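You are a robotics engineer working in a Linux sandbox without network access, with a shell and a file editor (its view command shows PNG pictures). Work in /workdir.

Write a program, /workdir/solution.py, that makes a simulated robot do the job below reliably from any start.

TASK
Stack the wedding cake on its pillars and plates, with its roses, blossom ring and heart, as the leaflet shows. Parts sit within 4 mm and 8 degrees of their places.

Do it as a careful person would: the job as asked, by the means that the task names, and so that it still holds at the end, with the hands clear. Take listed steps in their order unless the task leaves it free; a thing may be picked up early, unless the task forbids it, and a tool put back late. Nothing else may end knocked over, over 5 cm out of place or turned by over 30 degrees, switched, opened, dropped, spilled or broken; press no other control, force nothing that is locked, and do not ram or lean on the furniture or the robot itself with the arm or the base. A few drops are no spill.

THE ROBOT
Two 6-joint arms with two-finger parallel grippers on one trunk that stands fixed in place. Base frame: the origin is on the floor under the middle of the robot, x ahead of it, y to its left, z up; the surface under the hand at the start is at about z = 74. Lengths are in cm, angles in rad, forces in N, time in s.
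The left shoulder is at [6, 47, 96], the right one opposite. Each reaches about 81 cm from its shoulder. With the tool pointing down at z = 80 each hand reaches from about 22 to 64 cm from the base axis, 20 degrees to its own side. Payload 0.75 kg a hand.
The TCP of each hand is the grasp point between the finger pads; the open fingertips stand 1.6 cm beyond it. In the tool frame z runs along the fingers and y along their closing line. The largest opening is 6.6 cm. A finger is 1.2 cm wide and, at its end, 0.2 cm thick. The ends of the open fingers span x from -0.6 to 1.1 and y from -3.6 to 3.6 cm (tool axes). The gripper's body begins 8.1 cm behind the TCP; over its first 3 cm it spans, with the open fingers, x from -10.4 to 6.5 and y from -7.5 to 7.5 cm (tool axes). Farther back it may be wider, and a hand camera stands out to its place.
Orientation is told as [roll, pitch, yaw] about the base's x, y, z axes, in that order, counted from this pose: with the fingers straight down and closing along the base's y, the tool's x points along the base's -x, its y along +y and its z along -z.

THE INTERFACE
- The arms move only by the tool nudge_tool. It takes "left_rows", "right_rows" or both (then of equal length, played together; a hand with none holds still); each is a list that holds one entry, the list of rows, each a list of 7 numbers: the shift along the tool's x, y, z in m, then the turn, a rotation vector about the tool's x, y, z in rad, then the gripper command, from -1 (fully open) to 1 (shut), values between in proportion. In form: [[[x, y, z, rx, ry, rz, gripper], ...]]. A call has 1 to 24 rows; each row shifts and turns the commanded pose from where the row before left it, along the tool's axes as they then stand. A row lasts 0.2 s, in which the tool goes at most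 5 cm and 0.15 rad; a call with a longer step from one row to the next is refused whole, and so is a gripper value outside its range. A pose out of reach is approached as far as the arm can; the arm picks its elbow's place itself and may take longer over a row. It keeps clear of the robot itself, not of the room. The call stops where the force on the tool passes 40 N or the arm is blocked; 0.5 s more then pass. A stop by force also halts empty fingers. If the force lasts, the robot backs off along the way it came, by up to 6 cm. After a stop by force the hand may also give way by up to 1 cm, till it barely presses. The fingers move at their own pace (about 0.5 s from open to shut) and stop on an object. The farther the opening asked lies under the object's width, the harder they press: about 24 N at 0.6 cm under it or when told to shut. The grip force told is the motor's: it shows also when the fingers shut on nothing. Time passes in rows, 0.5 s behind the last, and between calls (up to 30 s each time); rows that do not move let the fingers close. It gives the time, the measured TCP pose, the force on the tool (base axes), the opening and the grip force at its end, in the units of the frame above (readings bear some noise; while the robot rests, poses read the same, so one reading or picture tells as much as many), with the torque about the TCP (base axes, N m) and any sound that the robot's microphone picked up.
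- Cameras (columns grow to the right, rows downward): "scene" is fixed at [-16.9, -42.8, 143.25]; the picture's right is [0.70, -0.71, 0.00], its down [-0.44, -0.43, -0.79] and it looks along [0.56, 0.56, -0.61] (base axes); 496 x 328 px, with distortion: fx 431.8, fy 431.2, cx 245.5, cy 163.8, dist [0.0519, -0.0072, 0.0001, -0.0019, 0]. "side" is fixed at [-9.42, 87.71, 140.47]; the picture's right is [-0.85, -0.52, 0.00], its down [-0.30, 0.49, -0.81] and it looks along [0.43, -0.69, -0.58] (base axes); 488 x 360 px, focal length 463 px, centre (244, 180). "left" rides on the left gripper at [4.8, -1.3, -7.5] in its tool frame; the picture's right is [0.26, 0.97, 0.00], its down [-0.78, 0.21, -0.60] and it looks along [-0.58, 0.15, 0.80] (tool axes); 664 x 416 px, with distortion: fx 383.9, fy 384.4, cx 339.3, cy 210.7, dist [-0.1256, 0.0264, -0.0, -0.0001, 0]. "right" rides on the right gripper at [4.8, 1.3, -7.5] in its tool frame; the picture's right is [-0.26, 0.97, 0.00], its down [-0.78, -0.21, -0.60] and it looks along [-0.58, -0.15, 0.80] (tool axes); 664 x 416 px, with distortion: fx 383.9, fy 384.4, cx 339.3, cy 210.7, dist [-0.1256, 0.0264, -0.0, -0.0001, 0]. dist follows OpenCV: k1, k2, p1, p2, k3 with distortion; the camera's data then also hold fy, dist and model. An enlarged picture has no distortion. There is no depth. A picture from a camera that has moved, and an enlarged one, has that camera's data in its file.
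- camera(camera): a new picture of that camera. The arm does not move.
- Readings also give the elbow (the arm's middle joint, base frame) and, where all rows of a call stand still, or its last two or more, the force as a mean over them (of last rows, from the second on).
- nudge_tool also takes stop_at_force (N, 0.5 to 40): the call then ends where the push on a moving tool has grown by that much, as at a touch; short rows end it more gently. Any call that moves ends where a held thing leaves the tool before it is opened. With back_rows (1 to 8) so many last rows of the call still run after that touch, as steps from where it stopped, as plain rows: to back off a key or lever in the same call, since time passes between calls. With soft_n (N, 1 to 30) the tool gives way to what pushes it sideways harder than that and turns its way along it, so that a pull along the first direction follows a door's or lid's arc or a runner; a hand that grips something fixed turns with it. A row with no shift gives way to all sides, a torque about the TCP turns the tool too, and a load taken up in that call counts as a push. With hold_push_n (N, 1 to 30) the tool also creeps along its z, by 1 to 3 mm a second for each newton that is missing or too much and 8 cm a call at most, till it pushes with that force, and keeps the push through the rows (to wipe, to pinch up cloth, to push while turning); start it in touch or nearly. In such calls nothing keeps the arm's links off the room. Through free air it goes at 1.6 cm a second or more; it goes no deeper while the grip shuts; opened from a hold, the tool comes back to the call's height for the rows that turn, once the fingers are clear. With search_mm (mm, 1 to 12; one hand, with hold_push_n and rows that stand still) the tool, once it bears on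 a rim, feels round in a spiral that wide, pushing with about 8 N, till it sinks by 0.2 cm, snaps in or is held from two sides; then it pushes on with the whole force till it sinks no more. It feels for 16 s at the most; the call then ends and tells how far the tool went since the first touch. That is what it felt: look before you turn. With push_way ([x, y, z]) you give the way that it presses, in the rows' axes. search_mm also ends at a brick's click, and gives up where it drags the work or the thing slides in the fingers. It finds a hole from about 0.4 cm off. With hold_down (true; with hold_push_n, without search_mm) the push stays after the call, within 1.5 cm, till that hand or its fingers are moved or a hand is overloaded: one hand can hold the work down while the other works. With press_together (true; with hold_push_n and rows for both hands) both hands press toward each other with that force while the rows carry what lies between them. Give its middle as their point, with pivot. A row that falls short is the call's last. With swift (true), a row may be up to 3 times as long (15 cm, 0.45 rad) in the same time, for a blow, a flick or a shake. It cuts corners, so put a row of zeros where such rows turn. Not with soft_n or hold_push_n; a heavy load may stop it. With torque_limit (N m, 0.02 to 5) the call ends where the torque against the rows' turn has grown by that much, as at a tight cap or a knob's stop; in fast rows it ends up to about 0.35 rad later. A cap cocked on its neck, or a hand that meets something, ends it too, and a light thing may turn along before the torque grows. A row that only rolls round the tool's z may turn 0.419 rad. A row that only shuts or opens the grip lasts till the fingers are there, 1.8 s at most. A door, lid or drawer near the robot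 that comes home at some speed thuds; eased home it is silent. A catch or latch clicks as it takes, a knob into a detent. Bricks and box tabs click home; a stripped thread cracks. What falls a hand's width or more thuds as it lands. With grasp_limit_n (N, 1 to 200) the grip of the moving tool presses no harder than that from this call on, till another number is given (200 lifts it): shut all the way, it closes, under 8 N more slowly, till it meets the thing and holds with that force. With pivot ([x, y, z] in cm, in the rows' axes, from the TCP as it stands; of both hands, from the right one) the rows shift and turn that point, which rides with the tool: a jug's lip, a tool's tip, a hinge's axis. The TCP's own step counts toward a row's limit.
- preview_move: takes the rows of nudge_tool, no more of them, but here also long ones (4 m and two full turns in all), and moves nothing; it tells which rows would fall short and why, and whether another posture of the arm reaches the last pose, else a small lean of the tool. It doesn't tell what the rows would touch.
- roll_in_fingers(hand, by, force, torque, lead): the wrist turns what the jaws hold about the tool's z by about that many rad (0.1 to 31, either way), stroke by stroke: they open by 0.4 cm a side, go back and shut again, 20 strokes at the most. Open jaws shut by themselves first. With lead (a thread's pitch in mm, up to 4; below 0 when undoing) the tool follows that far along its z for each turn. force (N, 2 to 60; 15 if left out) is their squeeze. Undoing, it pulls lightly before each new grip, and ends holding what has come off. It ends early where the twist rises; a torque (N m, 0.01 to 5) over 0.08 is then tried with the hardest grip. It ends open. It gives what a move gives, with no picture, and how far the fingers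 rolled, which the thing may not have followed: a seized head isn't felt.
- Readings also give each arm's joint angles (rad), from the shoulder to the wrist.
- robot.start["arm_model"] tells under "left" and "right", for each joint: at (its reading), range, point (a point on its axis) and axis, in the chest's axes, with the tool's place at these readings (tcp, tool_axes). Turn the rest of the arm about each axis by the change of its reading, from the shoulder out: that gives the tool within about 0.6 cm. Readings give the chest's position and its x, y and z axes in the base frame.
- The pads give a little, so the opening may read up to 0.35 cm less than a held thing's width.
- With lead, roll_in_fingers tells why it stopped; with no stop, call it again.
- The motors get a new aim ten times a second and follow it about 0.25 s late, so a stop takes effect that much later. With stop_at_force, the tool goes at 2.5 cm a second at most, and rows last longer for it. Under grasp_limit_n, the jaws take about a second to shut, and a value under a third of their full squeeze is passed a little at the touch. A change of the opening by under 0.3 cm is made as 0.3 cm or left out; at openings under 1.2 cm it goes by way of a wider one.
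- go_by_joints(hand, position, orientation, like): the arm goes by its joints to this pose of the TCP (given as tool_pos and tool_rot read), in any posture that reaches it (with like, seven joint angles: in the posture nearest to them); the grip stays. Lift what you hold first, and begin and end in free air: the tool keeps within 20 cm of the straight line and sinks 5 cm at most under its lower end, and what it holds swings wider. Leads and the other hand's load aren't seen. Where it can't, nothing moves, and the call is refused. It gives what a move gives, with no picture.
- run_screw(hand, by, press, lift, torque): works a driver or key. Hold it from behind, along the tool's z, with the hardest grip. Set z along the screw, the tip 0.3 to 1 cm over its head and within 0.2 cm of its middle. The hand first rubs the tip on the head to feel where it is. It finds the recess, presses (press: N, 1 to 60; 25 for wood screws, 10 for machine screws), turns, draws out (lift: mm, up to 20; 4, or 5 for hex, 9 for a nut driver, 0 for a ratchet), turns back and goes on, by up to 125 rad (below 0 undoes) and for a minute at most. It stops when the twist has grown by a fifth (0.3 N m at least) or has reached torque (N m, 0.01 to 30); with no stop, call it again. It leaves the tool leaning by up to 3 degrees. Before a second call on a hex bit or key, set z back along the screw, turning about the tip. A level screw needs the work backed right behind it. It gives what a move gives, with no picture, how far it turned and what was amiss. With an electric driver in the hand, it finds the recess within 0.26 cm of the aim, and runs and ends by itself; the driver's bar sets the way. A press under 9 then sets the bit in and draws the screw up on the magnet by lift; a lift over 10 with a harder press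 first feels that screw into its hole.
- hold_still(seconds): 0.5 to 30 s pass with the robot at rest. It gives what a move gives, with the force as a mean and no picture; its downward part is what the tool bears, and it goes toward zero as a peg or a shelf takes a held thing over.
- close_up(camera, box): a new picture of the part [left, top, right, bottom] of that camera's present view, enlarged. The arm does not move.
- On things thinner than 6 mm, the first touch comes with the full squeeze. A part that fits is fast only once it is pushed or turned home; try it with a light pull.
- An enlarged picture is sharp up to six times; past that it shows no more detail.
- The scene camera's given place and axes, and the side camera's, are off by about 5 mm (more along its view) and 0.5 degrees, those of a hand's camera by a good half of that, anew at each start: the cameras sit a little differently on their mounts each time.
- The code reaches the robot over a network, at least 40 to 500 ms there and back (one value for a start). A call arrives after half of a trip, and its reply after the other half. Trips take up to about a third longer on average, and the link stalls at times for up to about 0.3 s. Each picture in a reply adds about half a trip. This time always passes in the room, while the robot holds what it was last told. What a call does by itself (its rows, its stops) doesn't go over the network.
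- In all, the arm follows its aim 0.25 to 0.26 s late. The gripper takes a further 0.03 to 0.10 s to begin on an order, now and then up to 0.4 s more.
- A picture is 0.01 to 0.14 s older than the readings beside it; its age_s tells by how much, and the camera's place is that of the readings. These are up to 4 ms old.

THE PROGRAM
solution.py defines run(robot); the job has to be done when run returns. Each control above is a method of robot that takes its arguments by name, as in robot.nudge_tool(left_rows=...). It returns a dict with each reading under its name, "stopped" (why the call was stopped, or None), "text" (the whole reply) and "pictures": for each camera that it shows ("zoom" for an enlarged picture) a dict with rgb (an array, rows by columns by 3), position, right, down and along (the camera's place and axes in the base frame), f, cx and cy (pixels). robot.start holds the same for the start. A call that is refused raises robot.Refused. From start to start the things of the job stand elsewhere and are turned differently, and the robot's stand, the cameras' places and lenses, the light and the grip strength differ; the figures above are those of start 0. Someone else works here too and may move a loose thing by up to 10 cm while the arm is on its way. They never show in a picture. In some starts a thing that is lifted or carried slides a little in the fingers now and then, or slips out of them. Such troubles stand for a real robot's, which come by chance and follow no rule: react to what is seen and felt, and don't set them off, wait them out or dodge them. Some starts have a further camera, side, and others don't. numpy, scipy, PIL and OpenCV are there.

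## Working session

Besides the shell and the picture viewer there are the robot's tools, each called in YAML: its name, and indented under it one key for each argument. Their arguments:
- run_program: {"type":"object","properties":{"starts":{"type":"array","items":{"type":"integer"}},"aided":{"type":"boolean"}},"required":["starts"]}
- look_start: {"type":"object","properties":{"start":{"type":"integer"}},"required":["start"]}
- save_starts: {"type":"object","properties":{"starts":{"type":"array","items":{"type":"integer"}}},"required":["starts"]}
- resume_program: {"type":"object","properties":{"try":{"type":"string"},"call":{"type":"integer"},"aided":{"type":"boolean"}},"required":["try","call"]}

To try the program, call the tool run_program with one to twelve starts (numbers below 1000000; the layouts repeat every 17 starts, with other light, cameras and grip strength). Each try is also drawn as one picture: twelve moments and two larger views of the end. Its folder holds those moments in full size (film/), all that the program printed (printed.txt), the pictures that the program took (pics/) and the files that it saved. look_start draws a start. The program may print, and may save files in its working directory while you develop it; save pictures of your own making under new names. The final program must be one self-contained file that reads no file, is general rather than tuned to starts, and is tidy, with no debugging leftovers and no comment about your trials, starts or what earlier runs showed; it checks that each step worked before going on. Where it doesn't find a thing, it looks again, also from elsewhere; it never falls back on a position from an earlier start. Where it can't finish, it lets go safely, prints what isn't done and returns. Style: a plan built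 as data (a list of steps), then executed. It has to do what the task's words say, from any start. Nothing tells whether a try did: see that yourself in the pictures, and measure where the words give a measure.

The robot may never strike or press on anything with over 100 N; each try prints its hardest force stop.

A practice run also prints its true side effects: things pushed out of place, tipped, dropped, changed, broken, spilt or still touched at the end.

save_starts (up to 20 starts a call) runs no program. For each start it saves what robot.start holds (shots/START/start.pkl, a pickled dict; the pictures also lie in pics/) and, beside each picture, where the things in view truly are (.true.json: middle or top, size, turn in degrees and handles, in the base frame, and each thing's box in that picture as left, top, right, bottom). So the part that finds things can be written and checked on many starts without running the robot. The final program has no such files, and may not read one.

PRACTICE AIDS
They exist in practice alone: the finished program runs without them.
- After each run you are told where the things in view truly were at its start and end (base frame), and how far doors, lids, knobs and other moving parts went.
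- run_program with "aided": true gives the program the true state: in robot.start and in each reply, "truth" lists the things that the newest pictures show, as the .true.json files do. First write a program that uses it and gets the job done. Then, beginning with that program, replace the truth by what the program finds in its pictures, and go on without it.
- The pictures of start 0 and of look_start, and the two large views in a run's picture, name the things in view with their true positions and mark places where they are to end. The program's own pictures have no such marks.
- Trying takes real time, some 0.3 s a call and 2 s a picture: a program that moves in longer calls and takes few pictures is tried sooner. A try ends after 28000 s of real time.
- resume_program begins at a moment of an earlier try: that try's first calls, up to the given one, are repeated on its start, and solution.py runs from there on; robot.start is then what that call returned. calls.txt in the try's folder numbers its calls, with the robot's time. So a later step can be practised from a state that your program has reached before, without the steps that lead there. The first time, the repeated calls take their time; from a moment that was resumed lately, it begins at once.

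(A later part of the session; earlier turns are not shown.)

```bash
cd /workdir; cat src/c_shapes.py; cat t105.py; cat dev_plate.py; cat dev_job.py
```

```text
# ---------------------------------------------------------------- the parts, the room and the grippers

STEM = 1.14
PLATE_FEET, PLATE_FACE, PLATE_RADIUS = 0.77, 1.06, {"large": 7.18, "small": 5.15}
HEIGHT = {"long": 6.2, "short": 4.6, "large": 3.4, "small": 3.4, "pink": 3.1, "red": 3.6, "ring": 1.3, "heart": 5.05,
          "bottom": 8.3, "middle": 6.4, "top": 5.8}
ICING = {"bottom": 6.51, "middle": 4.58, "top": 3.9}
CUPS, CUP_RIM = circle(7.23, 4), 7.7
PEGS = {"bottom": circle(5.25, 4, np.pi / 4), "middle": circle(3.85, 4, np.pi / 4)}
TRAY_HALF, TRAY_CUP_RIM = np.array([12.5, 13.0]), 0.8 + 1.2
TRAY_CUPS = {"left": np.array([[-8.3, -10.1], [-2.7, -10.1], [-2.7, -4.9]]),
             "right": np.array([[-8.3, 10.1], [-2.7, 10.1], [-2.7, 4.9], [-8.3, 4.9]])}
TRAY_PEGS = {hand: np.array([[x, -SIDE[hand] * y] for x in (2.5, 7.5) for y in (4.9, 10.1)]) for hand in HANDS}
LEAFLET_HALF = 22.2


def square(half):
    return oblong(-half, half, -half, half)


def peg(at, z, paint):
    return lathe([(0.42, z), (0.42, z + 0.65), (0.31, z + 0.94)], paint, at, 16, creases=[0])


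def tier(kind, radius, base, ribbon, extras=(), marks=()):
    top, count = ICING[kind], int(24 + 2 * radius)
    icing = [(radius, ribbon), (radius, top - 0.5), (radius - 0.04, top - 0.3), (radius - 0.15, top - 0.15),
             (radius - 0.3, top - 0.04), (radius - 0.5, top)]
    return Shape([lathe([(0.79, top), (0.79, HEIGHT[kind])], "green"),
                  lathe(icing, "white", count=count, weight=0.15, creases=[], step=0.6),
                  lathe([(radius + 0.25, base), (radius + 0.25, ribbon)], "pink", count=count, weight=0.3, step=0.6),
                  *(peg(at, top, "gold") for at in PEGS.get(kind, ())), *extras],
                 [mark(circle(0.38, 16), HEIGHT[kind], 1, "green"), *marks])


def pillar(length):
    return Shape([lathe([(0.99, 0), (0.99, 0.27)], "white", creases=[0]),
                  lathe([(0.99, length - 0.27), (0.99, length)], "white", creases=[1]),
                  lathe([(0.87, 0.27), (0.87, length - 0.27)], "white", creases=[], weight=0.5)],
                 [mark(circle(0.58, 16), 0, -1, "white"), mark(circle(0.58, 16), length, 1, "white")])


def plate(radius, feet):
    post = [ring_at(square(half), z) for half, z in ((0.71, PLATE_FACE), (0.71, 2.97), (0.51, 3.4))]
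    return Shape([lathe([(radius, PLATE_FEET), (radius, PLATE_FACE)], "white", count=48, weight=0.3, step=0.5),
                  Solid(post, "white"),
                  *(lathe([(0.19, 0), (0.42, 0.29), (0.42, PLATE_FEET)], "white", at, 16, creases=[]) for at in feet)])


def stem(paint):
    return lathe([(0.1, 0), (0.2, 0.32), (0.2, STEM)], paint, count=12, creases=[], weight=2, step=0.1)


def rose(paint, bloom):
    return Shape([stem("green"), lathe([(0.66, STEM), (0.66, STEM + 0.3)], "green", creases=[0]),
                  lathe(bloom, paint, creases=[], weight=0.2)])


def heart(paint):
    angles = np.linspace(-0.51, 2.55, 12)
    x, z = np.vstack([[0, 1.72], np.c_[0.89 + 1.07 * np.cos(angles), 4.01 + 1.07 * np.sin(angles)]]).T
    lobes = []
    for side in (1, -1):
        lobe = Solid([np.c_[side * x, np.full(len(x), side * y), z] for y in (0.29, -0.29)], paint, weight=0.6)
        lobe.edges = lobe.edges[side * lobe.edges[:, 0] > 0.1]
        lobes.append(lobe)
    return Shape([stem("gold"), lathe([(0.67, STEM), (0.67, STEM + 0.23)], "gold", creases=[]), *lobes])


def tray(hand):
    x, y = TRAY_HALF
    return Shape([block(-x, x, -y, y, 0, 0.8, "purple", step=0.7, creases=[1], weight=0.5),
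                  *(lathe([(0.67, 0.8), (0.67, TRAY_CUP_RIM)], "purple", at, 12, weight=0) for at in TRAY_CUPS[hand]),
                  *(lathe([(0.42, 0.8), (0.42, 1.74)], "purple", at, 8, weight=0) for at in TRAY_PEGS[hand])])


def finger(side):
    """One finger in the tool frame, with the jaws shut."""
    def mirrored(*rings):
        return (np.array(rings) * [1, side, 1])[:, ::side]

    root = ring_at(np.array([[-2.18, 0.55], [1.53, 0.55], [1.89, 2.6], [-2.28, 2.6]]), -3.9)
    blade = Solid(mirrored(root, ring_at(oblong(-0.19, 0.81, 0.01, 0.14), 1.6)), "dark", step=0.15)
    blade.edges[:, 12] = 0
    blade.edges = blade.edges[blade.edges[:, 2] > -2.2]
    x, z = (circle(1.2, 12) + [1.45, -5.15]).T
    knuckle = mirrored(*(np.c_[x, np.full(12, y), z] for y in (2.65, 0.74)))
    heel = mirrored(ring_at(oblong(-3.0, 1.6, 0.8, 2.8), -8.1), ring_at(oblong(-2.3, 1.6, 0.55, 2.7), -3.9))
    return Shape([blade, Solid(knuckle, "dark", weight=0), Solid(heel, "dark", weight=0)])


def blocks(*sizes):
    """A shape that only takes up room and hides things."""
    return Shape([block(*size, "dark", weight=0, step=100) for size in sizes])


TIER_HOLE = mark(square(0.74), 0, -1, "white", 3)
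SHAPES = {
    "bottom": tier("bottom", 8.8, 1.0, 2.02,
                   [lathe([(11.2, 0), (11.2, 1.0)], "gold", count=48, weight=0.3, step=0.8),
                    *(lathe([(0.67, ICING["bottom"]), (0.67, CUP_RIM)], "green", at) for at in CUPS)],
                   [mark(circle(0.39, 16) + at, CUP_RIM, 1, "green") for at in CUPS]),
    "middle": tier("middle", 5.97, 0, 1.09, marks=[TIER_HOLE]),
    "top": tier("top", 3.9, 0, 1.0, marks=[TIER_HOLE]),
    "long": pillar(HEIGHT["long"]),
    "short": pillar(HEIGHT["short"]),
    "large": plate(PLATE_RADIUS["large"], PEGS["bottom"]),
    "small": plate(PLATE_RADIUS["small"], PEGS["middle"]),
    "pink": rose("pink", [(0.68, 1.34), (1.09, 1.9), (1.33, 2.69), (0.7, 3.0)]),
    "red": rose("red", [(0.79, 1.34), (1.35, 2.07), (1.58, 2.98), (0.85, 3.5)]),
    "ring": Hoop([lathe([(1.88, 0), (1.88, 0.85)], "green", count=24, creases=[0], weight=0.5),
                  lathe([(1.95, 0.85), (1.95, 1.1), (1.1, HEIGHT["ring"] - 0.01)], "pink", weight=0)],
                 [mark(circle(1.05, 20), 0, -1, "dark"), mark(circle(0.86, 20), HEIGHT["ring"], 1, "dark", 2)], 0.76),
    "heart": heart("polished"),
    "left tray": tray("left"),
    "right tray": tray("right"),
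    "leaflet": Shape([Solid([ring_at(oblong(x, x + 0.3, -LEAFLET_HALF, LEAFLET_HALF), z)
                             for x, z in ((0, 0.1), (15.25, 26.5))], "white", step=1.0),
                      Solid([ring_at(oblong(x, 15.4, -LEAFLET_HALF - 1.5, LEAFLET_HALF + 1.5), z)
                             for x, z in ((0.4, 0.2), (15.3, 26))], "white", weight=0, step=100)]),
    "finger+": finger(1),
    "finger-": finger(-1),
    "hand": blocks((-2.2, 2.2, -7.5, 7.5, -10.5, -7.5), (-3.4, 3.4, -3, 3, -22, -8.5),
                   (-10.4, -3.4, -2.3, 2.3, -13, -9.3), (2.2, 6.5, -2.3, 2.3, -9.5, -7.3)),
    "link": blocks((-3.2, 3.2, -3.2, 3.2, -3, 33)),
    "stand": Shape([block(-25, 18.1, -62, 62, 70, 83, "dark", weight=0, step=100),
                    *(lathe([(11, 83), (11, 90), (7, 100)], "dark", at[:2], 12, weight=0) for at in SHOULDER.values())]),
}
from dl import *
import core,re
for path,call in (('035_start1088',843),('035_start1095',869)):
    path='runs/'+path;k=max(int(m.group(2)) for l in open(path+'/notes.txt') if (m:=re.match(r'(\d+) +fit#(\d+)',l)) and int(m.group(1))<=call)
    J=state(path,k,call)
    for a in J.arms.values(): a.q=REST;a.opening=6.6;a.held=None
    for t in J.things:
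        if t.kind=='long' and not t.seat: t.seat=(PLAN[2],J.free_spots(PLAN[2])[0])
    step=J.undone()[0];p=J.loose(step.kind)[0];print(path,step.kind,p.place,lean_of(p.pose)*57,p.pose[:3,2],J.cake.place)
    for every in (6,2,1):
        for tilts in ([0,15,30,42,54,66,78,90,120,135,155,180],[-30,-15,0,15,30,45,60,75,90,100,110,114]):
            core.TILTS=np.radians(tilts);HOLDS[step.kind]=[HOLDS[step.kind][0],(0.91,0.29,0,every,4)];o=''
            for pitch in (0.3,0.5,0.6,0.7):
                core.RIM_PITCH=pitch
                try: h,w=J.choose(step);o+='S' if h.spot is not None else 'p'
                except Trouble: o+='-'
            print(every,tilts[0],o)


# ---- injected tests: overturned plates, plates that fall on the cake
SETBACKS=9;DONE=set();RNG=[];MODE={}
def _init(J,r,n):
    RNG.append(np.random.default_rng(int(J.cake.place[0]*1000)))
    MODE.update(zip(PLATES,(('flip','drop'),('drop','flip'),('flip','flip'))[RNG[0].integers(3)]));print(MODE)
wrap(Job,'survey',after=_init)
_follow=Arm.follow
def follow(s,path,learn=0.0):
    if s.held and MODE.get(s.held.kind)=='drop' and s.held.kind not in DONE and len(path)>9:
        want=RNG[0].uniform(5,13);d=[JOB[-1].from_cake(carry(s.calibration.tool(q),PAD)) for q in path]
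        DONE.add(s.held.kind);n=int(np.argmin(abs(np.array(d)-want)))+1;_follow(s,path[:n])
        part,s.held=s.held,None;s.set_opening(s.opening+1.5);note('INJECT drop',part.kind,carry(s.tool(),PAD));raise Lost(part,carry(s.tool(),PAD))
    return _follow(s,path,learn)
Arm.follow=follow
_grasps=grasps
def grasps(kind,overturned=False):
    t,c,s=_grasps(kind,overturned)
    if MODE.get(kind)=='flip' and kind not in DONE: c[:,:4]+=6;c[1]+=20
    return t,c,s
def _flip(J,r,n,h):
    k=h.part.kind
    if MODE.get(k)=='flip' and k not in DONE:
        DONE.add(k);old=LEANS[k];LEANS[k]={112:112};note('INJECT flip',k)
        try: J.set_down(h.arm)
        finally: LEANS[k]=old
wrap(Job,'pick',after=_flip)
wrap(Job,'pick',after=lambda s,r,n,h:note('  lifted, opening',h.arm.opening,'width',h.width))


# ---- dev
import pickle,time,resource,traceback,copy,gzip
LOG=[];FITS=[];np.set_printoptions(precision=2,suppress=True,linewidth=200);NOTE=open('notes.txt','w')
def note(*a): print(len(LOG),*a,file=NOTE,flush=True)
def slim(r):
    r={a:b for a,b in r.items() if a!='text'}
    if r.get('pictures'): r['pictures']={c:{a:(b if a!='rgb' else b.shape) for a,b in p.items()} for c,p in r['pictures'].items()}
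    return r
class Rec:
    def __init__(s,robot): s._r=robot;s.start=robot.start;s.Refused=robot.Refused;LOG.append(('start',{},slim(robot.start)))
    def __getattr__(s,n):
        def f(**k):
            r=getattr(s._r,n)(**k);LOG.append((n,k,slim(r)))
            if r.get('stopped') or r.get('heard'): note('STOP',r.get('stopped'),r.get('heard'))
            return r
        return f
import sys,types
_m=sys.modules['core']=types.ModuleType('core')
for _c in(Thing,View,Slack,Posture,Calibration): _c.__module__='core';setattr(_m,_c.__name__,_c)
Thing.__getstate__=lambda s:{k:(v if k!='seat' or v is None else (v[0].name,v[1])) for k,v in s.__dict__.items() if k!='shape'}
View.__getstate__=lambda s:{k:v for k,v in s.__dict__.items() if k!='image'}
_vi=View.__init__
def vi(s,*a): _vi(s,*a);s.call=len(LOG)-1
View.__init__=vi
_fit=fit;WORK=[0]
def fit(views,things,scene=(),loose=(),**k):
    if WORK[0] and not k.get('steady'): FITS.append((len(LOG),pickle.dumps((views,things,scene,loose,k))))
    _fit(views,things,scene,loose,**k)
    if WORK[0] and not k.get('steady'): note('   fit#%d'%(len(FITS)-1),len(views),' '.join('%s %.2f/%d'%(t.kind[:3],t.score,t.seen) for t in things if t.seen>3 and(t is things[-1] or t.kind not in('long','short'))),'moved',things[-1].error()*[10,10,10,57,57,57],'slack',views[-1].postures[views[-1].hand].slack.twist*[10,10,10,57,57,57])
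def wrap(cls,name,before=None,after=None):
    g=getattr(cls,name)
    def f(s,*a,**k):
        if before: before(s,*a,**k)
        n=len(LOG);r=g(s,*a,**k)
        if after: after(s,r,len(LOG)-n,*a,**k)
        return r
    setattr(cls,name,f)
MM=[10,10,10,57,57,57]
wrap(Arm,'glide',after=lambda s,r,n,tool,**k:note('     glide',twist_between(s.tool(),tool)*MM))
wrap(Arm,'settle',after=lambda s,r,n,tool,p,*a,**k:note('     settle',n,(carry(s.tool(),p)-carry(tool,p))*10))
wrap(Arm,'set_opening',after=lambda s,r,n,o,*a:o==0 and note('  shut',round(s.opening,2)))
wrap(Job,'pick',before=lambda s,h:note('PICK',h.part.kind,h.arm.hand,h.part.place,'lean %.0f'%np.degrees(lean_of(h.part.pose)),'tilt %.0f'%np.degrees(np.arccos(min(1,-h.grasp[2,2]))),'up'*bool(h.grasp[2,0]>0.01),'spot',h.spot,'gap',h.gap))
wrap(Job,'observe',after=lambda s,r,n,h,st,*a:note('   observe %.2f'%h.part.score,twist_between(r[1],h.arm.tool()@h.part.pose)*MM))
def _rg(s,v,p): s._p=p.pose
wrap(Job,'regain',before=_rg,after=lambda s,r,n,v,p:note('  regain %.2f'%p.score,'slid',(carry(p.pose@inverse(s._p),PAD)-PAD)*10,twist_between(s._p,p.pose)[3:]*57))
wrap(Job,'line_up',after=lambda s,r,n,*a:r or note('  NOT LINED UP'))
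wrap(Job,'lower',after=lambda s,r,n,*a:r or note('  JAM'))
def _rc(s,l):
    note('TROUBLE',l,*((l.place,'held' if l.part.holder else '') if isinstance(l,Lost) else ()),[f.name for f in traceback.extract_tb(l.__traceback__) if f.name!='f']);print('TROUBLE',len(LOG),str(l)[:60]);dump(s);isinstance(l,Trouble) or note(''.join(traceback.format_exception(l)))
wrap(Job,'recover',before=_rc,after=lambda s,r,n,l:note('FOUND',[(t.kind,t.place,round(lean_of(t.pose)*57)) for t in s.things[-2:]],'missing',s.missing()))
wrap(Job,'forget_all',before=lambda s:len(LOG)>1 and (note('RESURVEY',sys.exc_info()[1]),print('RESURVEY',sys.exc_info()[1])))
wrap(Job,'find_stack',before=lambda s,a:note('STACK MOVED?',s.cake.place),after=lambda s,r,n,a:note('STACK AT',s.cake.place,yaw_of(s.cake.pose)*57))
wrap(Job,'look_everywhere',before=lambda s:note('EVERYWHERE'))
wrap(Job,'back_out',after=lambda s,r,n,a:n and note('BACKED OUT',a.hand))
wrap(Job,'set_down',before=lambda s,a:note('SET DOWN'))
def _sv(J,r,n):
    WORK[0]=1;note('SURVEY missing',J.missing(),J.cake.place,yaw_of(J.cake.pose)*57,'edge',J.edge);pickle.dump((J.things,{h:(a.calibration,a.balance) for h,a in J.arms.items()}),open('survey.pkl','wb'))
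wrap(Job,'survey',after=_sv)
JOB=[];wrap(Job,'__init__',after=lambda s,*a:JOB.append(s))
wrap(Job,'sits',after=lambda s,r,n,st,sp,p:note('  CHECK',r,'%.2f'%p.score,twist_between(s.seat(st,sp,p.pose),p.pose)*MM))
wrap(Job,'look_afar',before=lambda s:s.missing() and note('AFAR'))
wrap(Job,'look_on_cake',before=lambda s,st:note('ON CAKE'))
wrap(Job,'inspect',before=lambda s,st:note('INSPECT'))
def dump(J):
    pickle.dump((LOG,FITS),gzip.open('log.pkl.gz','wb',1))
_run=run
def run(robot):
    t=time.time()
    try: _run(Rec(robot))
    except Exception as e: print(traceback.format_exc()[-500:]);note('EXC',traceback.format_exc())
    finally:
        J=JOB[-1];dump(J);print('stacked',len(J.stacked())-1,round(time.time()-t),'s cpu',round(time.process_time()),'MB',resource.getrusage(0).ru_maxrss//1000,'pics',[n for n,_,_ in LOG].count('close_up'))
```

```bash
cd /workdir; for f in t100.py t101.py t103.py t104.py; do echo "--- $f"; cat $f; done; cat dl.py; cat sub.py
```

```text
--- t100.py
from dl import *
from t97 import setup
import core,time
ims=[]
for path,k,kind,c in (('033_start1070',65,'large',(33,-11)),('033_start1075',117,'small',(29,20)),('033_start1066',110,'small',(45,58)),('033_start1065',118,'small',(38,27)),('032_start1070',66,'large',(33,-5)),('033_start1075',63,'large',(31,0))):
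    views,scene=setup('runs/'+path,k);scene=[t for t in scene if t.kind!=kind]
    box=box_around(np.array([[c[0]-11,c[1]-11,75],[c[0]+11,c[1]+11,75.]]))
    vol=Volume(views,*box,0.3,[t for t in scene if 'tray' not in t.kind])
    t0=time.time();C=sorted(candidates(vol,views,scene,kind,5,5),key=likeness,reverse=True);print(path,len(views),'%.1fs'%(time.time()-t0))
    for t in C[:4]: print('  ',t.middle,round(lean_of(t.pose)*57.3),'%.2f %.2f like %.2f'%(t.score,t.merit,likeness(t)))
    if C: ims+=[draw(v,C[:1],scene,z=0.5) for v in views_of(C[0],views,scene,4)]
grid(ims,cols=4)
--- t101.py
# false alarms of an inspection on the views of earlier ON CAKE looks
from dl import *
import glob,re
for f in sorted(glob.glob('runs/03[123]_*/notes.txt')+glob.glob('runs/02[3789]_*/notes.txt'))[int(sys.argv[1])::2]:
    T=open(f).read().split('\n');path=f[:-10];n=0
    for i,l in enumerate(T):
        if 'ON CAKE' in l and n<3:
            m=next((re.search(r'fit#(\d+)',x) for x in T[i:i+4] if 'fit#' in x),None)
            if not m: continue
            n+=1;k=int(m.group(1))
            try:
                J=state(path,k,int(l.split()[0]));views,things,scene,loose,kw=getfit(path,k);fit(views,things,scene,loose,**kw)
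            except Exception as e: print(path,'ERR',e);continue
            J.things=scene;J.cake=scene[0]
            for t in scene:
                if t.seat: t.seat=([s for s in PLAN if s.name==t.seat[0]][0],t.seat[1])
            step=next(s for s in PLAN if J.free_spots(s));o=[]
            for part in J.stacked()[1:]:
                if step.support in (part.kind,part.seat[0].support):
                    p=part.pose
                    try: J.check(*part.seat,part,views);r=''
                    except Lost: r='!!LOST';
                    o.append('%s%s %.2f/%.2f'%(r,part.kind[:3],part.score,colour_share(views,part,scene)));part.pose=p
            print(path[5:],k,step.kind,len(views),' '.join(o),flush=True)
--- t103.py
from dl import *
import glob,re
R=[]
for f in sorted(glob.glob('runs/02[6-9]_*/notes.txt')+glob.glob('runs/03[1235]_*/notes.txt')):
    path=f[:-10];T=open(f).read().split('\n');L=None;kind=None
    for i,l in enumerate(T):
        m=re.search(r'PICK (\w+)',l)
        if m: kind=m.group(1)
        if ' regain ' in l and kind in PLATES:
            k=next((int(re.search(r'fit#(\d+)',x).group(1)) for x in T[i:i+9] if 'fit#' in x),None)
            if k is None: continue
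            L=L or load(path);views,things,scene,loose,kw=pickle.loads(L[1][k][1])
            R+=[(round(t.score,2),round(t.seen,1),path[5:],k,t.kind) for t in things if t.kind==('long' if kind=='large' else 'short')]
            kind=None
print(len(R));print(sorted(R)[:24]);print(np.percentile([r[1] for r in R],[1,5,25,50,75]))
--- t104.py
from dl import *
import re
for path,k in (('033_start1075',67),('035_start1091',89),('033_start1072',118),('027_start74',65),('028_start99',115),('028_start93',109),('027_start74',113),('031_start1056',116),('027_start75',115),('026_start76',120),('033_start1074',121)):
    path='runs/'+path;J=state(path,k-1,None);views,things,scene,loose,kw=getfit(path,k-1);fit(views,things,scene,loose,**kw)
    J.things=scene;J.cake=scene[0]
    for t in scene:
        if t.seat: t.seat=([s for s in PLAN if s.name==t.seat[0]][0],t.seat[1])
    step=J.undone()[0];o=[]
    for part,s in [(p,p.score) for p in J.stacked()[1:] if p.kind in('long','short') and p.seat[0].support==step.support]:
        seat=part.seat
        try: J.check(*part.seat,part,views);r=''
        except Lost: r='!!LOST'
        o.append('%s %.2f>%.2f (%.1f,%.0f)'%(r,s,part.score,*[np.linalg.norm(twist_between(J.seat(*seat,part.pose),part.pose)[i:i+3])*f for i,f in((0,10),(3,57))]))
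    print(path,step.kind,*o)
import pickle,time,sys,os
from PIL import Image
import core
from core import *
np.set_printoptions(precision=2,suppress=True,linewidth=200)
class Replay:
        s.L=pickle.load(open(path+'/log.pkl','rb'));s.start=s.L[0][2];s.k=0
    def __getattr__(s,n):
        def f(**k):
            s.k+=1
            if s.k>=len(s.L): raise EOFError
            assert s.L[s.k][0]==n,(s.k,n,s.L[s.k][0]);return s.L[s.k][2]
        return f
def rawviews(path):
    R=Replay(path);B=Bench(R);V=[]
    for n,k,r in R.L[1:]:
        if n=='close_up':
            a=B.arms[k['camera']];p=r['pictures']['zoom'];a.q=joints_for(a.hand,camera_pose(p)@inverse(a.calibration.given_mount))
            if a.balance is None: a.balance=white_balance(p['rgb'])
            V.append(View(a.hand,p,{h:e.posture() for h,e in B.arms.items()},a.balance))
        else:
            for a in B.arms.values():
                a.read(r)
                if a.hand+'_rows' in k: a.slack=Slack()
    return B,V,R.start.get('truth')
def draw(view,things,scene=(),z=1,box=None,fingers=False,gamma=1):
    im=(255*(view.image/255)**gamma).astype(np.uint8);x0=y0=0
    if box is not None: x0,y0,x1,y1=[int(b) for b in box];x0=max(x0,0);y0=max(y0,0);im=im[y0:y1,x0:x1]
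    im=cv2.resize(im,None,fx=z,fy=z,interpolation=cv2.INTER_CUBIC if z>=1 else cv2.INTER_AREA)
    sc=list(dict.fromkeys([*scene,*things]))
    for t in list(things)+(view.grippers if fingers else []):
        ln=view.outline(t,sc)
        for p in ln.pixels:
            cv2.circle(im,tuple(np.round(((p-[x0,y0]+0.5)*z-0.5)*16).astype(int).tolist()),10,(255,0,0) if t.holder is None else (0,255,255),-1,cv2.LINE_AA,4)
    return im
def grid(ims,out='view/a.png',cols=3):
    H=max(i.shape[0] for i in ims);W=max(i.shape[1] for i in ims);M=np.zeros((H*((len(ims)+cols-1)//cols),W*cols,3),np.uint8)
    for k,i in enumerate(ims): M[k//cols*H:k//cols*H+i.shape[0],k%cols*W:k%cols*W+i.shape[1]]=i
    Image.fromarray(M).save(out)
def truthpose(t):
    kind={'bot':'bottom','pin':'pink','red':'red','lon':'long','lar':'large','mid':'middle','sho':'short'}[t['name'][:3]]
    return kind,np.array(t['centre']),t
def calib(path):
    B,V,T=rawviews(path);F=[spot_cake(v) for v in V[:-16]];k=[i for i,f in enumerate(F) if f][0]
    B.cake=cake=Thing('bottom',F[k][0]).expect(spread([3,3,0.01],[0.001,0.001,0.1]));B.things=[cake];U={h:[] for h in HANDS}
    for h in HANDS:
        X=[]
        for v in [v for v in V[k+1:] if v.hand==h][:-8]:
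            v.refresh();f=spot_cake(v)
            if f: X.append((v,*f[1:]));U[h].append(v)
        calibrate_on_marks(X,cake);fit(U[h],[cake],loose=[cake] if h=='left' else [],calibrate=True,slide=0.9,reach=(0.4,0.3,0.2))
    C=U['left']+U['right'];fit(C,[cake],loose=[cake],calibrate=True)
    S=[v for h in HANDS for v in [v for v in V if v.hand==h][-8:]]
    for v in V: v.refresh()
    return B,C,S,T,k
import gzip,json
def _ts(s,d): s.__dict__.update(d);s.shape=SHAPES[s.kind]
Thing.__setstate__=_ts
def load(path): return pickle.load(gzip.open(path+'/log.pkl.gz'))
def picfile(path,LOG,call):
    F=sorted((f for f in os.listdir(path+'/pics') if f.endswith('_zoom.png')),key=lambda f:int(f.split('_')[0]))
    return f'{path}/pics/'+F[sum(n=='close_up' for n,_,_ in LOG[:call])]
def getfit(path,k,L=None):
    LOG,FITS=L or load(path);views,things,scene,loose,kw=pickle.loads(FITS[k][1])
    for v in views:
        rgb=np.array(Image.open(picfile(path,LOG,v.call)).convert('RGB'))
        v.image=cv2.convertScaleAbs(cv2.GaussianBlur(rgb.astype(np.float32),(0,0),0.8)*np.float32(v.balance/np.min(v.balance)))
    return views,things,scene,loose,kw
def showfit(path,ks,z=0.6,cols=4,pre=False,last=None,gamma=0.75):
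    L=load(path);ims=[]
    for k in ks:
        views,things,scene,loose,kw=getfit(path,k,L)
        if not pre: fit(views,things,scene,loose,**kw)
        ims+=[draw(v,things,scene,z=z,gamma=gamma) for v in (views[-last:] if last else views)]
    grid(ims,cols=cols)
class Replay2:
        s.path=path;s.L=load(path)[0];s.k=0;s.start=s.L[0][2]
        for c,p in s.start['pictures'].items(): p['rgb']=np.zeros(p['rgb'],np.uint8)
    def __getattr__(s,n):
        def f(**k):
            s.k+=1
            if s.k>=len(s.L): raise EOFError
            assert s.L[s.k][0]==n,(s.k,n,s.L[s.k][0]);r=s.L[s.k][2]
            if n=='close_up': r={'pictures':{'zoom':dict(r['pictures']['zoom'],rgb=np.array(Image.open(picfile(s.path,s.L,s.k)).convert('RGB')))}}
            return r
        return f
def state(path,k=-1,upto=None):
    """Job as it was at fit k, with the arms as read at call upto"""
    R=Replay2(path);L=load(path);J=Job(R,PLAN);_,cal=pickle.load(open(path+'/survey.pkl','rb'))
    views,things,scene,loose,kw=getfit(path,k,L);fit(views,things,scene,loose,**kw)
    J.things=scene;J.cake=scene[0];J.unknown=[];J.doubt=(0.25,0.007);J.edge=max(18,J.cake.place[0]-20)
    for t in scene:
        if t.seat: t.seat=([s for s in PLAN if s.name==t.seat[0]][0],t.seat[1])
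    for h,a in J.arms.items():
        a.calibration,a.balance=cal[h];a.held=next((t for t in scene if t.holder==h),None)
        for n,_,r in L[0][:upto]:
            if h+'_tool_pos' in r: a.read(r)
    return J
def sub(p,*pairs):
    s=open(p).read()
    for a,b in pairs:
        assert s.count(a)==1,(p,a,s.count(a));s=s.replace(a,b)
    open(p,'w').write(s)
```

```bash
cd /workdir; time python t105.py; cat src/g_find.py | sed -n 1,308p
```

```text
runs/035_start1088 large [39.95 -4.6  78.27] 160.60220419130903 [-0.02  0.32 -0.95] [37.01 14.78 74.02]
6 0 ----
6 -30 ----
2 0 pppS
2 -30 pppS
1 0 pppS
1 -30 pppS
runs/035_start1095 small [34.57 21.62 78.14] 153.2922617708849 [-0.04 -0.44 -0.9 ] [34.02  5.13 74.01]
6 0 ----
6 -30 ----
2 0 ---p
2 -30 ---p
1 0 ---S
1 -30 ---S


# ---------------------------------------------------------------- finding things

CAKE_MARKS = np.vstack([[0, 0, 7.5], ring_at(CUPS, 7.1), ring_at(PEGS["bottom"], 7.0)])


def thinned(items, count):
    """At most so many of the items, picked evenly but in no regular pattern."""
    return items[np.argsort(np.arange(len(items)) * 0.618034 % 1)[:count]]


def blobs(mask):
    _, _, stats, centres = cv2.connectedComponentsWithStats(
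        cv2.morphologyEx(np.uint8(mask), cv2.MORPH_CLOSE, np.ones((3, 3))))
    return centres[(stats[:, 4] > 20) & (stats[:, 4] < 1500) & (stats[:, 2:4].max(1) < 60)]


def spot_cake(view):
    """Finds the bottom tier by its green sockets and gold pegs: its pose, the marks seen and their pixels."""
    hue, tint = hue_and_tint(view.image)
    lit = view.image[..., 1] > 45
    sockets = blobs(lit & (abs(hue + 125) < 27) & (tint > 0.22))
    pixels = np.vstack([sockets, blobs(lit & (abs(hue + 62) < 25) & (tint > 0.4))])
    rays = view.rays(pixels)
    spots = (view.eye + rays * (TABLE + 7.2 - view.eye[2]) / rays[:, 2:].clip(None, -0.1))[:, :2]
    unlike = (np.arange(9)[:, None] < 5) != (np.arange(len(spots)) < len(sockets))
    best, most = None, 4.6
    for centre in spots[:len(sockets)]:
        for arm in spots[:len(sockets)] - centre:
            size, angle = np.linalg.norm(arm) / CUPS[0, 0], np.arctan2(arm[1], arm[0])
            if 0.75 < size < 1.3:
                pose = standing([*centre, TABLE], wrapped(angle, np.pi / 2))
                misses = np.linalg.norm(carry(pose, size * CAKE_MARKS)[:, None, :2] - spots, axis=-1) + 9 * unlike
                merit, seen = np.exp(-(misses.min(1) / 1.2) ** 2).sum(), misses.min(1) < 1.5
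                if merit > most:
                    best, most = (pose, CAKE_MARKS[seen], pixels[misses.argmin(1)[seen]]), merit
    return best


def calibrate_on_marks(sightings, cake):
    """Roughly fits an arm's calibration and the cake's place to the marks seen in some views."""
    first = sightings[0][0]
    calibration, start = first.postures[first.hand].calibration, cake.pose
    scale = np.r_[Calibration.SPREAD, (0.1, 0.1, 0.01) if cake.seen else (2, 2, 0.1)]

    def misses(x):
        calibration.values = x[:16] * scale[:16]
        cake.pose = standing(start[:3, 3] + [*(x * scale)[16:18], 0], yaw_of(start) + x[18] * scale[18])
        rows = [x]
        for view, points, pixels in sightings:
            view.refresh()
            miss = (view.project(carry(cake.pose, points))[0] - pixels).ravel() / 2.5
            rows.append(miss / (1 + miss ** 2 / 9) ** 0.25)
        return np.concatenate(rows)

    misses(least_squares(misses, np.r_[calibration.values / scale[:16], 0, 0, 0], ftol=1e-3).x)


def paint_layers(view, shrink):
    """For each paint but the dark one, how well each pixel of the shrunk picture suits it."""
    image = np.float32(cv2.resize(view.image, tuple(view.size // shrink), interpolation=cv2.INTER_AREA))
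    (hue, tint), brightness = hue_and_tint(image), image.mean(-1)
    light = brightness / np.percentile(brightness, 90)

    def near(middle, width):
        return ramp(abs(hue - middle), width + 8, width)

    rosy = near(18, 17) * ramp(tint, 0.35, 0.55) * ramp(image[..., 0], 15, 25)
    return np.array([ramp(tint, 0.5 - 0.13 * near(-40, 20), 0.22) * ramp(light, 0.3, 0.45),
                     near(-116, 24) * ramp(tint, 0.15, 0.3) * ramp(light, 0.1, 0.2),
                     near(-62, 11) * ramp(tint, 0.45, 0.7) * ramp(light, 0.13, 0.22),
                     rosy * ramp(image[..., 1], 12, 26), rosy * ramp(image[..., 1], 38, 22),
                     near(83, 9) * ramp(tint, 0.35, 0.55)])


class Volume:
    """How well each cell of a box suits each paint in all the views that show it."""

    def __init__(self, views, low, high, cell, known):
        self.low, self.cell = np.array(low, float), cell
        nx, ny, nz = self.size = np.ceil((np.array(high) - low) / cell).astype(int) + 1
        sources = []
        for view in views:
            mask, paints = view.open_pixels(3), paint_layers(view, 3)
            for thing in known:
                for solid in thing.shape.solids:
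                    view.blot(paints[PAINTS.index("gold")] if solid.paint == "gold" else mask, thing.pose, solid, 3)
            lens = np.diag([*(view.size // 3 / view.size), 1]) @ np.array(
                [[view.focal, 0, view.centre[0] - 1], [0, view.focal, view.centre[1] - 1], [0, 0, 1]])
            layers = np.float32(np.dstack([*(np.log(0.12 + 0.88 * paints) * mask), mask]))
            sources.append((layers, lens @ view.camera[:3, :3].T, self.low - view.eye))
        self.cells = np.zeros((nz, nx, ny, 6), np.uint8)
        for level in range(nz):
            total = np.tile(np.float32([-1.0] * 6 + [0.5]), (nx, ny, 1))
            for layers, lens, corner in sources:
                mapping = lens @ np.c_[[0, cell, 0], [cell, 0, 0], corner + level * cell * UP]
                total += cv2.warpPerspective(layers, mapping, (ny, nx), flags=cv2.INTER_LINEAR | cv2.WARP_INVERSE_MAP)
            self.cells[level] = 255 * np.exp(total[..., :6] / total[..., 6:])

    def at(self, points, paints):
        x, y, z = (((points[..., k] - self.low[k]) / self.cell + 0.5).astype(int).clip(0, self.size[k] - 1)
                   for k in range(3))
        return self.cells[z, x, y, paints] / np.float32(255)


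def turns(tilts, count, span=2 * np.pi, first=0.0, spin=0.0):
    return [about(2, first + span * k / count) @ about(1, np.radians(tilt)) @ about(2, spin)
            for tilt in tilts for k in range(count)]


UPRIGHT, ASKEW = [np.eye(3)], turns([0], 13, 0.65, -0.3)
PILLAR_RESTS = [UPRIGHT, turns([90], 18, np.pi), turns([78, 66], 24), turns([52, 35], 16)]
ROSE_RESTS = [UPRIGHT, turns([56], 16), turns([90, 120], 12), turns([180], 1)]
TIER_RESTS = [UPRIGHT, turns([12], 10), turns([25, 40], 14), turns([55, 72], 24)]
PLATE_RESTS = [*TIER_RESTS, turns([150, 161], 14)]
RESTS = {"long": PILLAR_RESTS, "short": PILLAR_RESTS, "pink": ROSE_RESTS, "red": ROSE_RESTS,
         "ring": [UPRIGHT, turns([25, 45], 10)], "heart": [turns([0], 16, np.pi), turns([95], 24, spin=np.pi / 2)],
         "middle": TIER_RESTS, "top": TIER_RESTS, "large": PLATE_RESTS, "small": PLATE_RESTS,
         "bottom": [UPRIGHT], "left tray": [ASKEW], "right tray": [ASKEW], "leaflet": [ASKEW]}
LARGE, SMALL = ("middle", "top", "large", "small"), ("ring", "red", "pink", "heart", "long", "short")
TRAYS, PLATES, PLAIN_EDGES = ("left tray", "right tray"), ("large", "small"), ("bottom", *LARGE, "long", "short")
PARTS = (*LARGE, "ring", "heart", *["red"] * 2, *["pink", "long", "short"] * 4)
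USUAL = {  # the edge score and the colour merit of a true find, and how far the edges are trusted
    "middle": (0.68, 0.45, 0.8), "top": (0.58, 0.5, 0.8), "large": (0.58, 0.4, 0.8), "small": (0.6, 0.4, 0.8),
    "ring": (0.6, 0.4, 0.7), "red": (0.25, 0.36, 0.4), "pink": (0.22, 0.38, 0.4), "heart": (0.5, 0.16, 0.95),
    "long": (0.6, 0.4, 0.85), "short": (0.62, 0.4, 0.85)}
PLAIN_COLOUR = {"ring": lathe([(1.45, 1.25), (1.45, 1.45)], "green"), "heart": heart("gold"),
                **{kind: Shape([SHAPES[kind].solids[0],
                                lathe([(radius, ICING[kind] - 0.3), (radius, ICING[kind] - 0.1)], "white", step=0.6)])
                   for kind, radius in (("middle", 5.7), ("top", 3.7))}}


def template(kind, turn, top):
    """Points just inside and just outside the sides of a shape that is turned so, their paints and weights.

    They are counted from the shape's lowest point, which is given too.
    """
    shape = SHAPES[kind]
    edges, corners = PLAIN_COLOUR.get(kind, shape).edges, shape.corners @ turn.T
    foot = corners[corners[:, 2] < corners[:, 2].min() + 0.05].mean(0)
    points, outward = edges[:, :3] @ turn.T - foot, unit(edges[:, 6:9] + edges[:, 9:12]) @ turn.T * [1, 1, 0]
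    keep = np.flatnonzero((np.linalg.norm(outward, axis=1) > 0.6) & (points[:, 2] < top))
    keep = keep[np.unique(np.c_[np.round(points[keep] / (0.3 + 0.1 * shape.radius)), edges[keep, 13]],
                          axis=0, return_index=True)[1]]
    points, outward, paints = points[keep], unit(outward[keep]), edges[keep, 13].astype(int)
    weights = np.bincount(paints)[paints] ** -0.4
    depth = np.where(np.bincount(paints)[paints] > len(paints) / 3, 0.45, 0.25)[:, None]
    return points - depth * outward, points + 0.6 * outward, paints, weights / weights.sum(), foot


def proposals(volume, kind, floor, count, families=1):
    """The likeliest poses of this kind of thing in so many of the ways in which it may rest, each with its merit."""
    shape, found = SHAPES[kind], []
    stride = 1 if shape.radius < 9 else 2
    x, y = np.meshgrid(*(volume.low[k] + volume.cell * np.arange(0, volume.size[k], stride) for k in (0, 1)))
    ground = np.c_[x.ravel(), y.ravel(), floor(np.c_[x.ravel(), y.ravel()])]
    ground = ground[ground[:, 2] < TABLE + ICING["bottom"]]
    if kind in PLATES and families > 1:  # it may lie on other parts
        ground = np.vstack([ground + height * UP for height in (0, 2, 4)])
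    for family in RESTS[kind][:families]:
        merits, poses = [], []
        for turn in family:
            inner, outer, paints, weights, foot = template(kind, turn, volume.size[2] * volume.cell)
            main = np.flatnonzero(paints == np.bincount(paints).argmax())
            feet = ground
            for probe in np.array_split(main[np.linspace(0, len(main) - 1, 7).astype(int)], [2]) if stride == 1 else ():
                feet = feet[volume.at(feet[:, None] + inner[probe], paints[probe]).mean(1) > 0.22]
            merits.append((volume.at(feet[:, None] + inner, paints) - 0.8 * volume.at(feet[:, None] + outer, paints))
                          @ weights)
            best = np.argsort(-merits[-1])[:60 * count]
            merits[-1] = merits[-1][best]
            poses.append(frame(feet[best] - foot, turn))
        merits, poses = np.concatenate(merits), np.concatenate(poses)
        middles = carry(poses, shape.centre)
        for _ in range(count):
            if len(merits) and merits.max() > 0.06:
                best = merits.argmax()
                found.append((merits[best], poses[best]))
                merits[np.linalg.norm(middles - middles[best], axis=1) < 0.5 * shape.radius] = 0
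    return found


def floor_under(things):
    """A function that gives the height of the table, or of the tray or cake on it, at level places."""
    def floor(places):
        heights = np.full(len(places), TABLE)
        for thing in things:
            local = carry(inverse(thing.pose), np.c_[places, np.zeros(len(places))])[:, :2]
            if "tray" in thing.kind:
                heights[(abs(local) < TRAY_HALF).all(1)] = TRAY_TOP
            elif thing.kind == "bottom":
                for radius, top in ((11.2, 1.0), (8.8, ICING["bottom"])):
                    heights[np.linalg.norm(local, axis=1) < radius] = TABLE + top
        return heights

    return floor


def table_edge(views, things):
    """How near to the robot the views show the table's wood to reach, in front of the trays."""
    start = min(thing.place[0] for thing in things if thing.kind in TRAYS) - TRAY_HALF[0]
    x, y = np.meshgrid(start - np.arange(1, 11), things[0].place[1] + np.arange(-30, 31, 2))
    points, wood, seen = ring_at(np.c_[x.ravel(), y.ravel()], TABLE), 0, 0
    for view in views:
        pixels, depth = view.project(points)
        shown = view.inside(pixels, depth) & ~view.hidden(points, [*things, Thing("stand", frame())])
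        hue, tint = hue_and_tint(sample(view.image, pixels))
        wood += (shown & (abs(hue + 40) < 22) & (tint > 0.2)).reshape(x.shape).sum(0)
        seen += shown.reshape(x.shape).sum(0)
    return start - np.r_[wood > 0.85 * seen + 3, False].argmin()


def views_of(thing, views, scene, count):
    """The views that show most of a thing."""
    shown = np.array([(line.weights * line.scale).sum() for line in (view.outline(thing, scene) for view in views)])
    return [views[k] for k in np.argsort(-shown)[:count] if shown[k] > 0]


def resting(thing, floor):
    """Sets what is expected of a thing that rests about where it was seen: level on the floor, if it nearly is."""
    x, y, z = thing.place
    height = floor(thing.place[None, :2])[0]
    if lean_of(thing.pose) < 0.06 and abs(z - height) < 0.35:
        return thing.expect(spread([0.6, 0.6, 0.04], [0.01, 0.01, 0.3]), standing([x, y, height], yaw_of(thing.pose)))
    return thing.expect(spread([0.6, 0.6, 0.4], 0.2))


def overlap(one, two):
    """How deep two things reach into each other."""
    between = np.linalg.norm(one.middle - two.middle)
    if between > one.shape.radius + two.shape.radius:
        return 0.0
    depths = [-a.shape.distance(carry(inverse(a.pose) @ b.pose, np.vstack([b.shape.skin, b.shape.centres])), 0.1).min()
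              for a, b in ((one, two), (two, one))]
    return max(2.2 - between, *depths)


def turn_to_fit(views, thing, scene, count):
    """Tries a thing with a square pattern at so many turns about its axis, and keeps the one that fits best."""
    guesses = thing.pose @ standing((0, 0, 0), wrapped(np.arange(count) * np.pi / 2 / count, np.pi / 2))
    fit_from(guesses, views, thing, scene, spread(0.3, 0.1), reach=(0.4, 0.2, 0.12))


def candidates(volume, views, known, kind, count, families=1):
    """Things of this kind where the colours suggest them, fitted to the pictures' edges."""
    found = []
    for merit, pose in proposals(volume, kind, floor_under(known), count, families):
        level = lean_of(pose) < 0.01 and kind not in LARGE
        thing = Thing(kind, pose).expect(spread([0.6, 0.6, 0.15], [0.02, 0.02, 0.3]) if level else spread(0.5, 0.15))
        if any(overlap(thing, other) > 0.9 for other in known if other.kind not in TRAYS):
            continue
        some = views_of(thing, views, known, 8)
        if len(some) > 1:
            fit(some, [thing], known, [thing], reach=(0.5, 0.3, 0.2, 0.12) if kind in SMALL else (0.9, 0.5, 0.3), steady=True)
            if kind not in SMALL and thing.score > 0.15:
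                turn_to_fit(some, thing, known, 1 if kind == "top" else 7)
            thing.merit = merit * min(len(some) / 5, 1)
            found.append(thing)
    return [thing for thing in found if all(overlap(thing, other) < 0.6 for other in known if other.kind in LARGE)]


def edge_proposals(views, scene, kind, spots, count):
    """The resting poses around these spots in which a part's outline best meets the edges in one of the views."""
    shape, found = SHAPES[kind], []
    for view, spot, turn in itertools.product(views, spots, thinned(np.vstack(RESTS[kind][:3]), 44)):
        thing = Thing(kind, frame(spot - [*turn[:2] @ shape.centre, (shape.corners @ turn[2]).min()], turn))
        line = view.outline(thing, scene)
        if len(line.weights) > 8:
            ray, middle = view.rays(view.project(thing.middle)[0] + view.slide(line, 3.0)), thing.middle - view.eye
            thing.pose = shifted(thing.pose, ray * middle[2] / ray[2] - middle)
            fit([view], [thing], scene, [thing.expect(spread([0.3, 0.3, 0.05], 0.1))], reach=(0.25, 0.12), steady=True)
            found.append(thing)
    found.sort(key=lambda thing: -thing.score * np.sqrt(thing.seen))
    free = (thing.pose for thing in found if all(overlap(thing, other) < 0.9 for other in scene))
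    return list(itertools.islice(free, count))


def likeness(thing):
    """About 1 for a thing whose edges and colours are there, and less for one that only seems so."""
    score, merit, trust = USUAL[thing.kind]
    return (thing.score / score) ** trust * min(thing.merit / merit, 1.2) ** (1.1 - trust)


def shows(views, part, scene):
    """Whether a part that has just been fitted to these views is really there."""
    score, merit, trust = USUAL[part.kind]
    return part.score > (0.3 + 0.4 * trust) * score and colour_share(views, part, scene) > min(merit, 0.38)


def find_parts(views, known, wanted, box, least):
    """Finds what it can of the wanted kinds of parts in a box, the large ones first; and the near misses."""
    found, doubtful, wanted = [], [], list(wanted)
    rounds = (LARGE, 2, 1, 0.8), (LARGE, 4, 5, least), (SMALL, 2, 4, 0.85), (SMALL, 5, 4, least)
    for kinds, extra, families, needed in rounds:
        kinds, scene = [kind for kind in kinds if kind in wanted], known + found
        if kinds:
            volume = Volume(views, *box, 0.3, [thing for thing in scene if "tray" not in thing.kind])
            pool = [thing for kind in kinds
                    for thing in candidates(volume, views, scene, kind, wanted.count(kind) + extra, families)]
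            for thing in sorted(pool, key=likeness, reverse=True):
                if thing.kind in wanted and all(overlap(thing, other) < 0.6 for other in found):
                    if likeness(thing) > needed:
                        found.append(thing)
                        wanted.remove(thing.kind)
                    elif likeness(thing) > 0.35 and all(overlap(thing, other) < 0.3 for other in doubtful):
                        doubtful.append(thing)
    return found, [thing for thing in doubtful if thing.kind in wanted][:len(wanted) + 1]
real	0m38.097s
user	1m13.209s
sys	0m0.785s
```

```bash
cd /workdir; time python t103.py
```

```text
528
[(np.float64(0.19), np.float64(28.2), '033_start1075', 67, 'long'), (np.float64(0.38), np.float64(23.5), '035_start1091', 89, 'long'), (np.float64(0.41), np.float64(22.1), '033_start1072', 118, 'short'), (np.float64(0.41), np.float64(22.7), '033_start1072', 118, 'short'), (np.float64(0.43), np.float64(15.9), '027_start74', 65, 'long'), (np.float64(0.43), np.float64(25.4), '028_start99', 115, 'short'), (np.float64(0.44), np.float64(23.6), '028_start93', 109, 'short'), (np.float64(0.45), np.float64(20.6), '027_start74', 113, 'short'), (np.float64(0.46), np.float64(19.4), '031_start1056', 116, 'short'), (np.float64(0.46), np.float64(25.3), '027_start75', 115, 'short'), (np.float64(0.47), np.float64(23.2), '026_start76', 120, 'short'), (np.float64(0.49), np.float64(28.6), '028_start93', 109, 'short'), (np.float64(0.5), np.float64(22.4), '033_start1074', 121, 'short'), (np.float64(0.5), np.float64(25.2), '026_start68', 110, 'short'), (np.float64(0.5), np.float64(26.6), '031_start1055', 123, 'short'), (np.float64(0.51), np.float64(12.5), '031_start1058', 69, 'long'), (np.float64(0.51), np.float64(24.7), '026_start76', 68, 'long'),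 (np.float64(0.51), np.float64(26.5), '028_start89', 63, 'long'), (np.float64(0.51), np.float64(30.4), '031_start1056', 116, 'short'), (np.float64(0.52), np.float64(17.6), '027_start73', 111, 'short'), (np.float64(0.52), np.float64(22.6), '027_start79', 68, 'long'), (np.float64(0.52), np.float64(23.9), '027_start79', 68, 'long'), (np.float64(0.52), np.float64(28.0), '028_start84', 107, 'short'), (np.float64(0.52), np.float64(28.6), '028_start84', 59, 'long')]
[12.83 19.73 22.9  26.8  30.2 ]
real	0m3.722s
user	0m3.780s
sys	0m0.111s
```

```bash
cd /workdir; grep -n -E "PICK|TROUBLE|FOUND|INSPECT|INJECT|CHECK|SET DOWN|ON CAKE|SURVEY|STOP" runs/035_start1091/notes.txt | cut -c1-220 | sed -n 18,70p
```

```text
194:324 PICK long left [51.9  26.72 75.  ] lean 91 tilt 78  spot 1 gap 1.6
215:352   CHECK True 0.77 [ 0.14  0.71  0.03  0.38 -0.17 -0.  ]
216:353 PICK large right [ 28.07 -22.23  74.83] lean 0 tilt 30  spot 0 gap 1.6
224:368 INJECT drop large [33.4   0.89 90.73]
225:368 TROUBLE a part (large) is not where it should be [33.4   0.89 90.73] held ['execute', 'advance', 'place', 'bring', 'travel', 'follow']
226:371 ON CAKE
230:415 INSPECT
233:432   CHECK True 0.39 [ 0.1   0.08 -0.93 -0.87  1.32  0.  ]
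235:432   CHECK True 0.30 [ 0.24 -0.23 -0.35  1.66  1.28  0.  ]
237:432 TROUBLE a part (long) is not where it should be [31.22  6.94 80.36]  ['execute', 'recover', 'inspect', 'check']
238:435 ON CAKE
240:453 INSPECT
243:474   CHECK True 0.42 [ 0.28  0.18 -0.59 -0.87  1.36  0.  ]
245:474   CHECK True 0.41 [ 0.34  0.23 -0.78 -0.17  1.63 -0.  ]
247:474   CHECK True 0.62 [-0.55 -0.97 -0.03 -0.04  0.37 -0.  ]
249:474   CHECK True 0.66 [ 0.17  0.74 -0.03 -0.07  0.36 -0.  ]
251:474   CHECK True 0.40 [-0.17  0.57 -0.32 -1.53  1.11  0.  ]
253:474   CHECK True 0.46 [ 0.43 -0.2  -0.2   1.28  0.6   0.  ]
255:474   CHECK True 0.59 [-0.34  0.36 -0.04 -0.64 -0.12  0.  ]
257:474   CHECK True 0.50 [ 0.19  0.01  0.24  0.91  1.11 -0.  ]
258:474 FOUND [('large', array([23.94,  2.8 , 77.09]), 31), ('long', array([31.28,  7.28, 81.34]), 89)] missing []
259:474 PICK long left [32.46 13.36 81.39] lean 91 tilt 66  spot 2 gap 1.6
280:507   CHECK True 0.72 [ 0.59  0.74 -0.44 -0.16 -0.03  0.  ]
281:508 PICK large right [23.94  2.8  77.09] lean 31 tilt 42 up spot 0 gap 1.6
302:539   CHECK True 0.69 [-0.33 -1.04  0.68 -0.5  -0.94  0.27]
303:540 PICK middle left [45.66 47.91 74.87] lean 0 tilt 15  spot 0 gap 1.6
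333:583   CHECK True 0.76 [ 0.45  0.15  1.88 -0.93  0.28 -0.  ]
334:583 PICK red left [25.19 26.36 74.89] lean 0 tilt 30  spot 0 gap 1.6
358:613   CHECK True 0.30 [-0.    0.45 -0.14  1.27  1.81  0.  ]
359:614 PICK short right [37.71 -6.34 74.85] lean 1 tilt 42  spot 1 gap 1.6
381:652   CHECK True 0.77 [-0.77  0.77  0.3  -1.13 -0.03 -0.  ]
382:652 PICK short right [ 35.71 -11.73  74.82] lean 1 tilt 30  spot 3 gap 1.6
403:682   CHECK True 0.73 [ 0.2   0.62  0.29 -0.73  0.17 -0.  ]
404:683 PICK short left [35.96 26.29 74.88] lean 0 tilt 30  spot 0 gap 1.6
429:720   CHECK True 0.76 [-0.11  0.21  0.43 -0.12  0.02  0.  ]
430:720 PICK short left [34.1  35.64 74.87] lean 1 tilt 30  spot 2 gap 1.6
451:752   CHECK True 0.75 [ 0.07 -0.11 -0.12 -0.52 -0.27  0.  ]
452:752 PICK small left [26.37 42.87 74.85] lean 0 tilt 54  spot 0 gap 1.6
459:762 INJECT flip small
460:762 SET DOWN
465:770 TROUBLE a part (small) is not where it should be [39.04 34.31 80.21]  ['execute', 'advance', '_flip', 'set_down']
467:790 FOUND [('long', array([31.07,  6.83, 80.51]), 0), ('small', array([37.3 , 38.9 , 78.15]), 154)] missing []
468:790 PICK small left [37.3  38.9  78.15] lean 155 tilt 119  spot 0 gap 1.6
491:827   CHECK True 0.68 [-0.19  0.15  0.72  0.19 -0.67  0.08]
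492:828 PICK top right [ 40.73 -20.94  74.72] lean 1 tilt 54  spot 0 gap 1.6
526:876   CHECK True 0.68 [ 1.31 -0.18 -0.9   0.03  0.78 -1.3 ]
527:877 PICK ring left [24.09 32.42 74.77] lean 1 tilt 0  spot 0 gap 1.6
555:919   CHECK True 0.38 [ 0.03  0.45  0.01 -0.16  0.94  0.  ]
556:919 PICK heart left [ 24.9  -11.67  74.82] lean 0 tilt 30  spot 0 gap 1.6
577:952   CHECK True 0.66 [-0.54 -0.51  0.47 -1.06 -0.19 -0.08]
```

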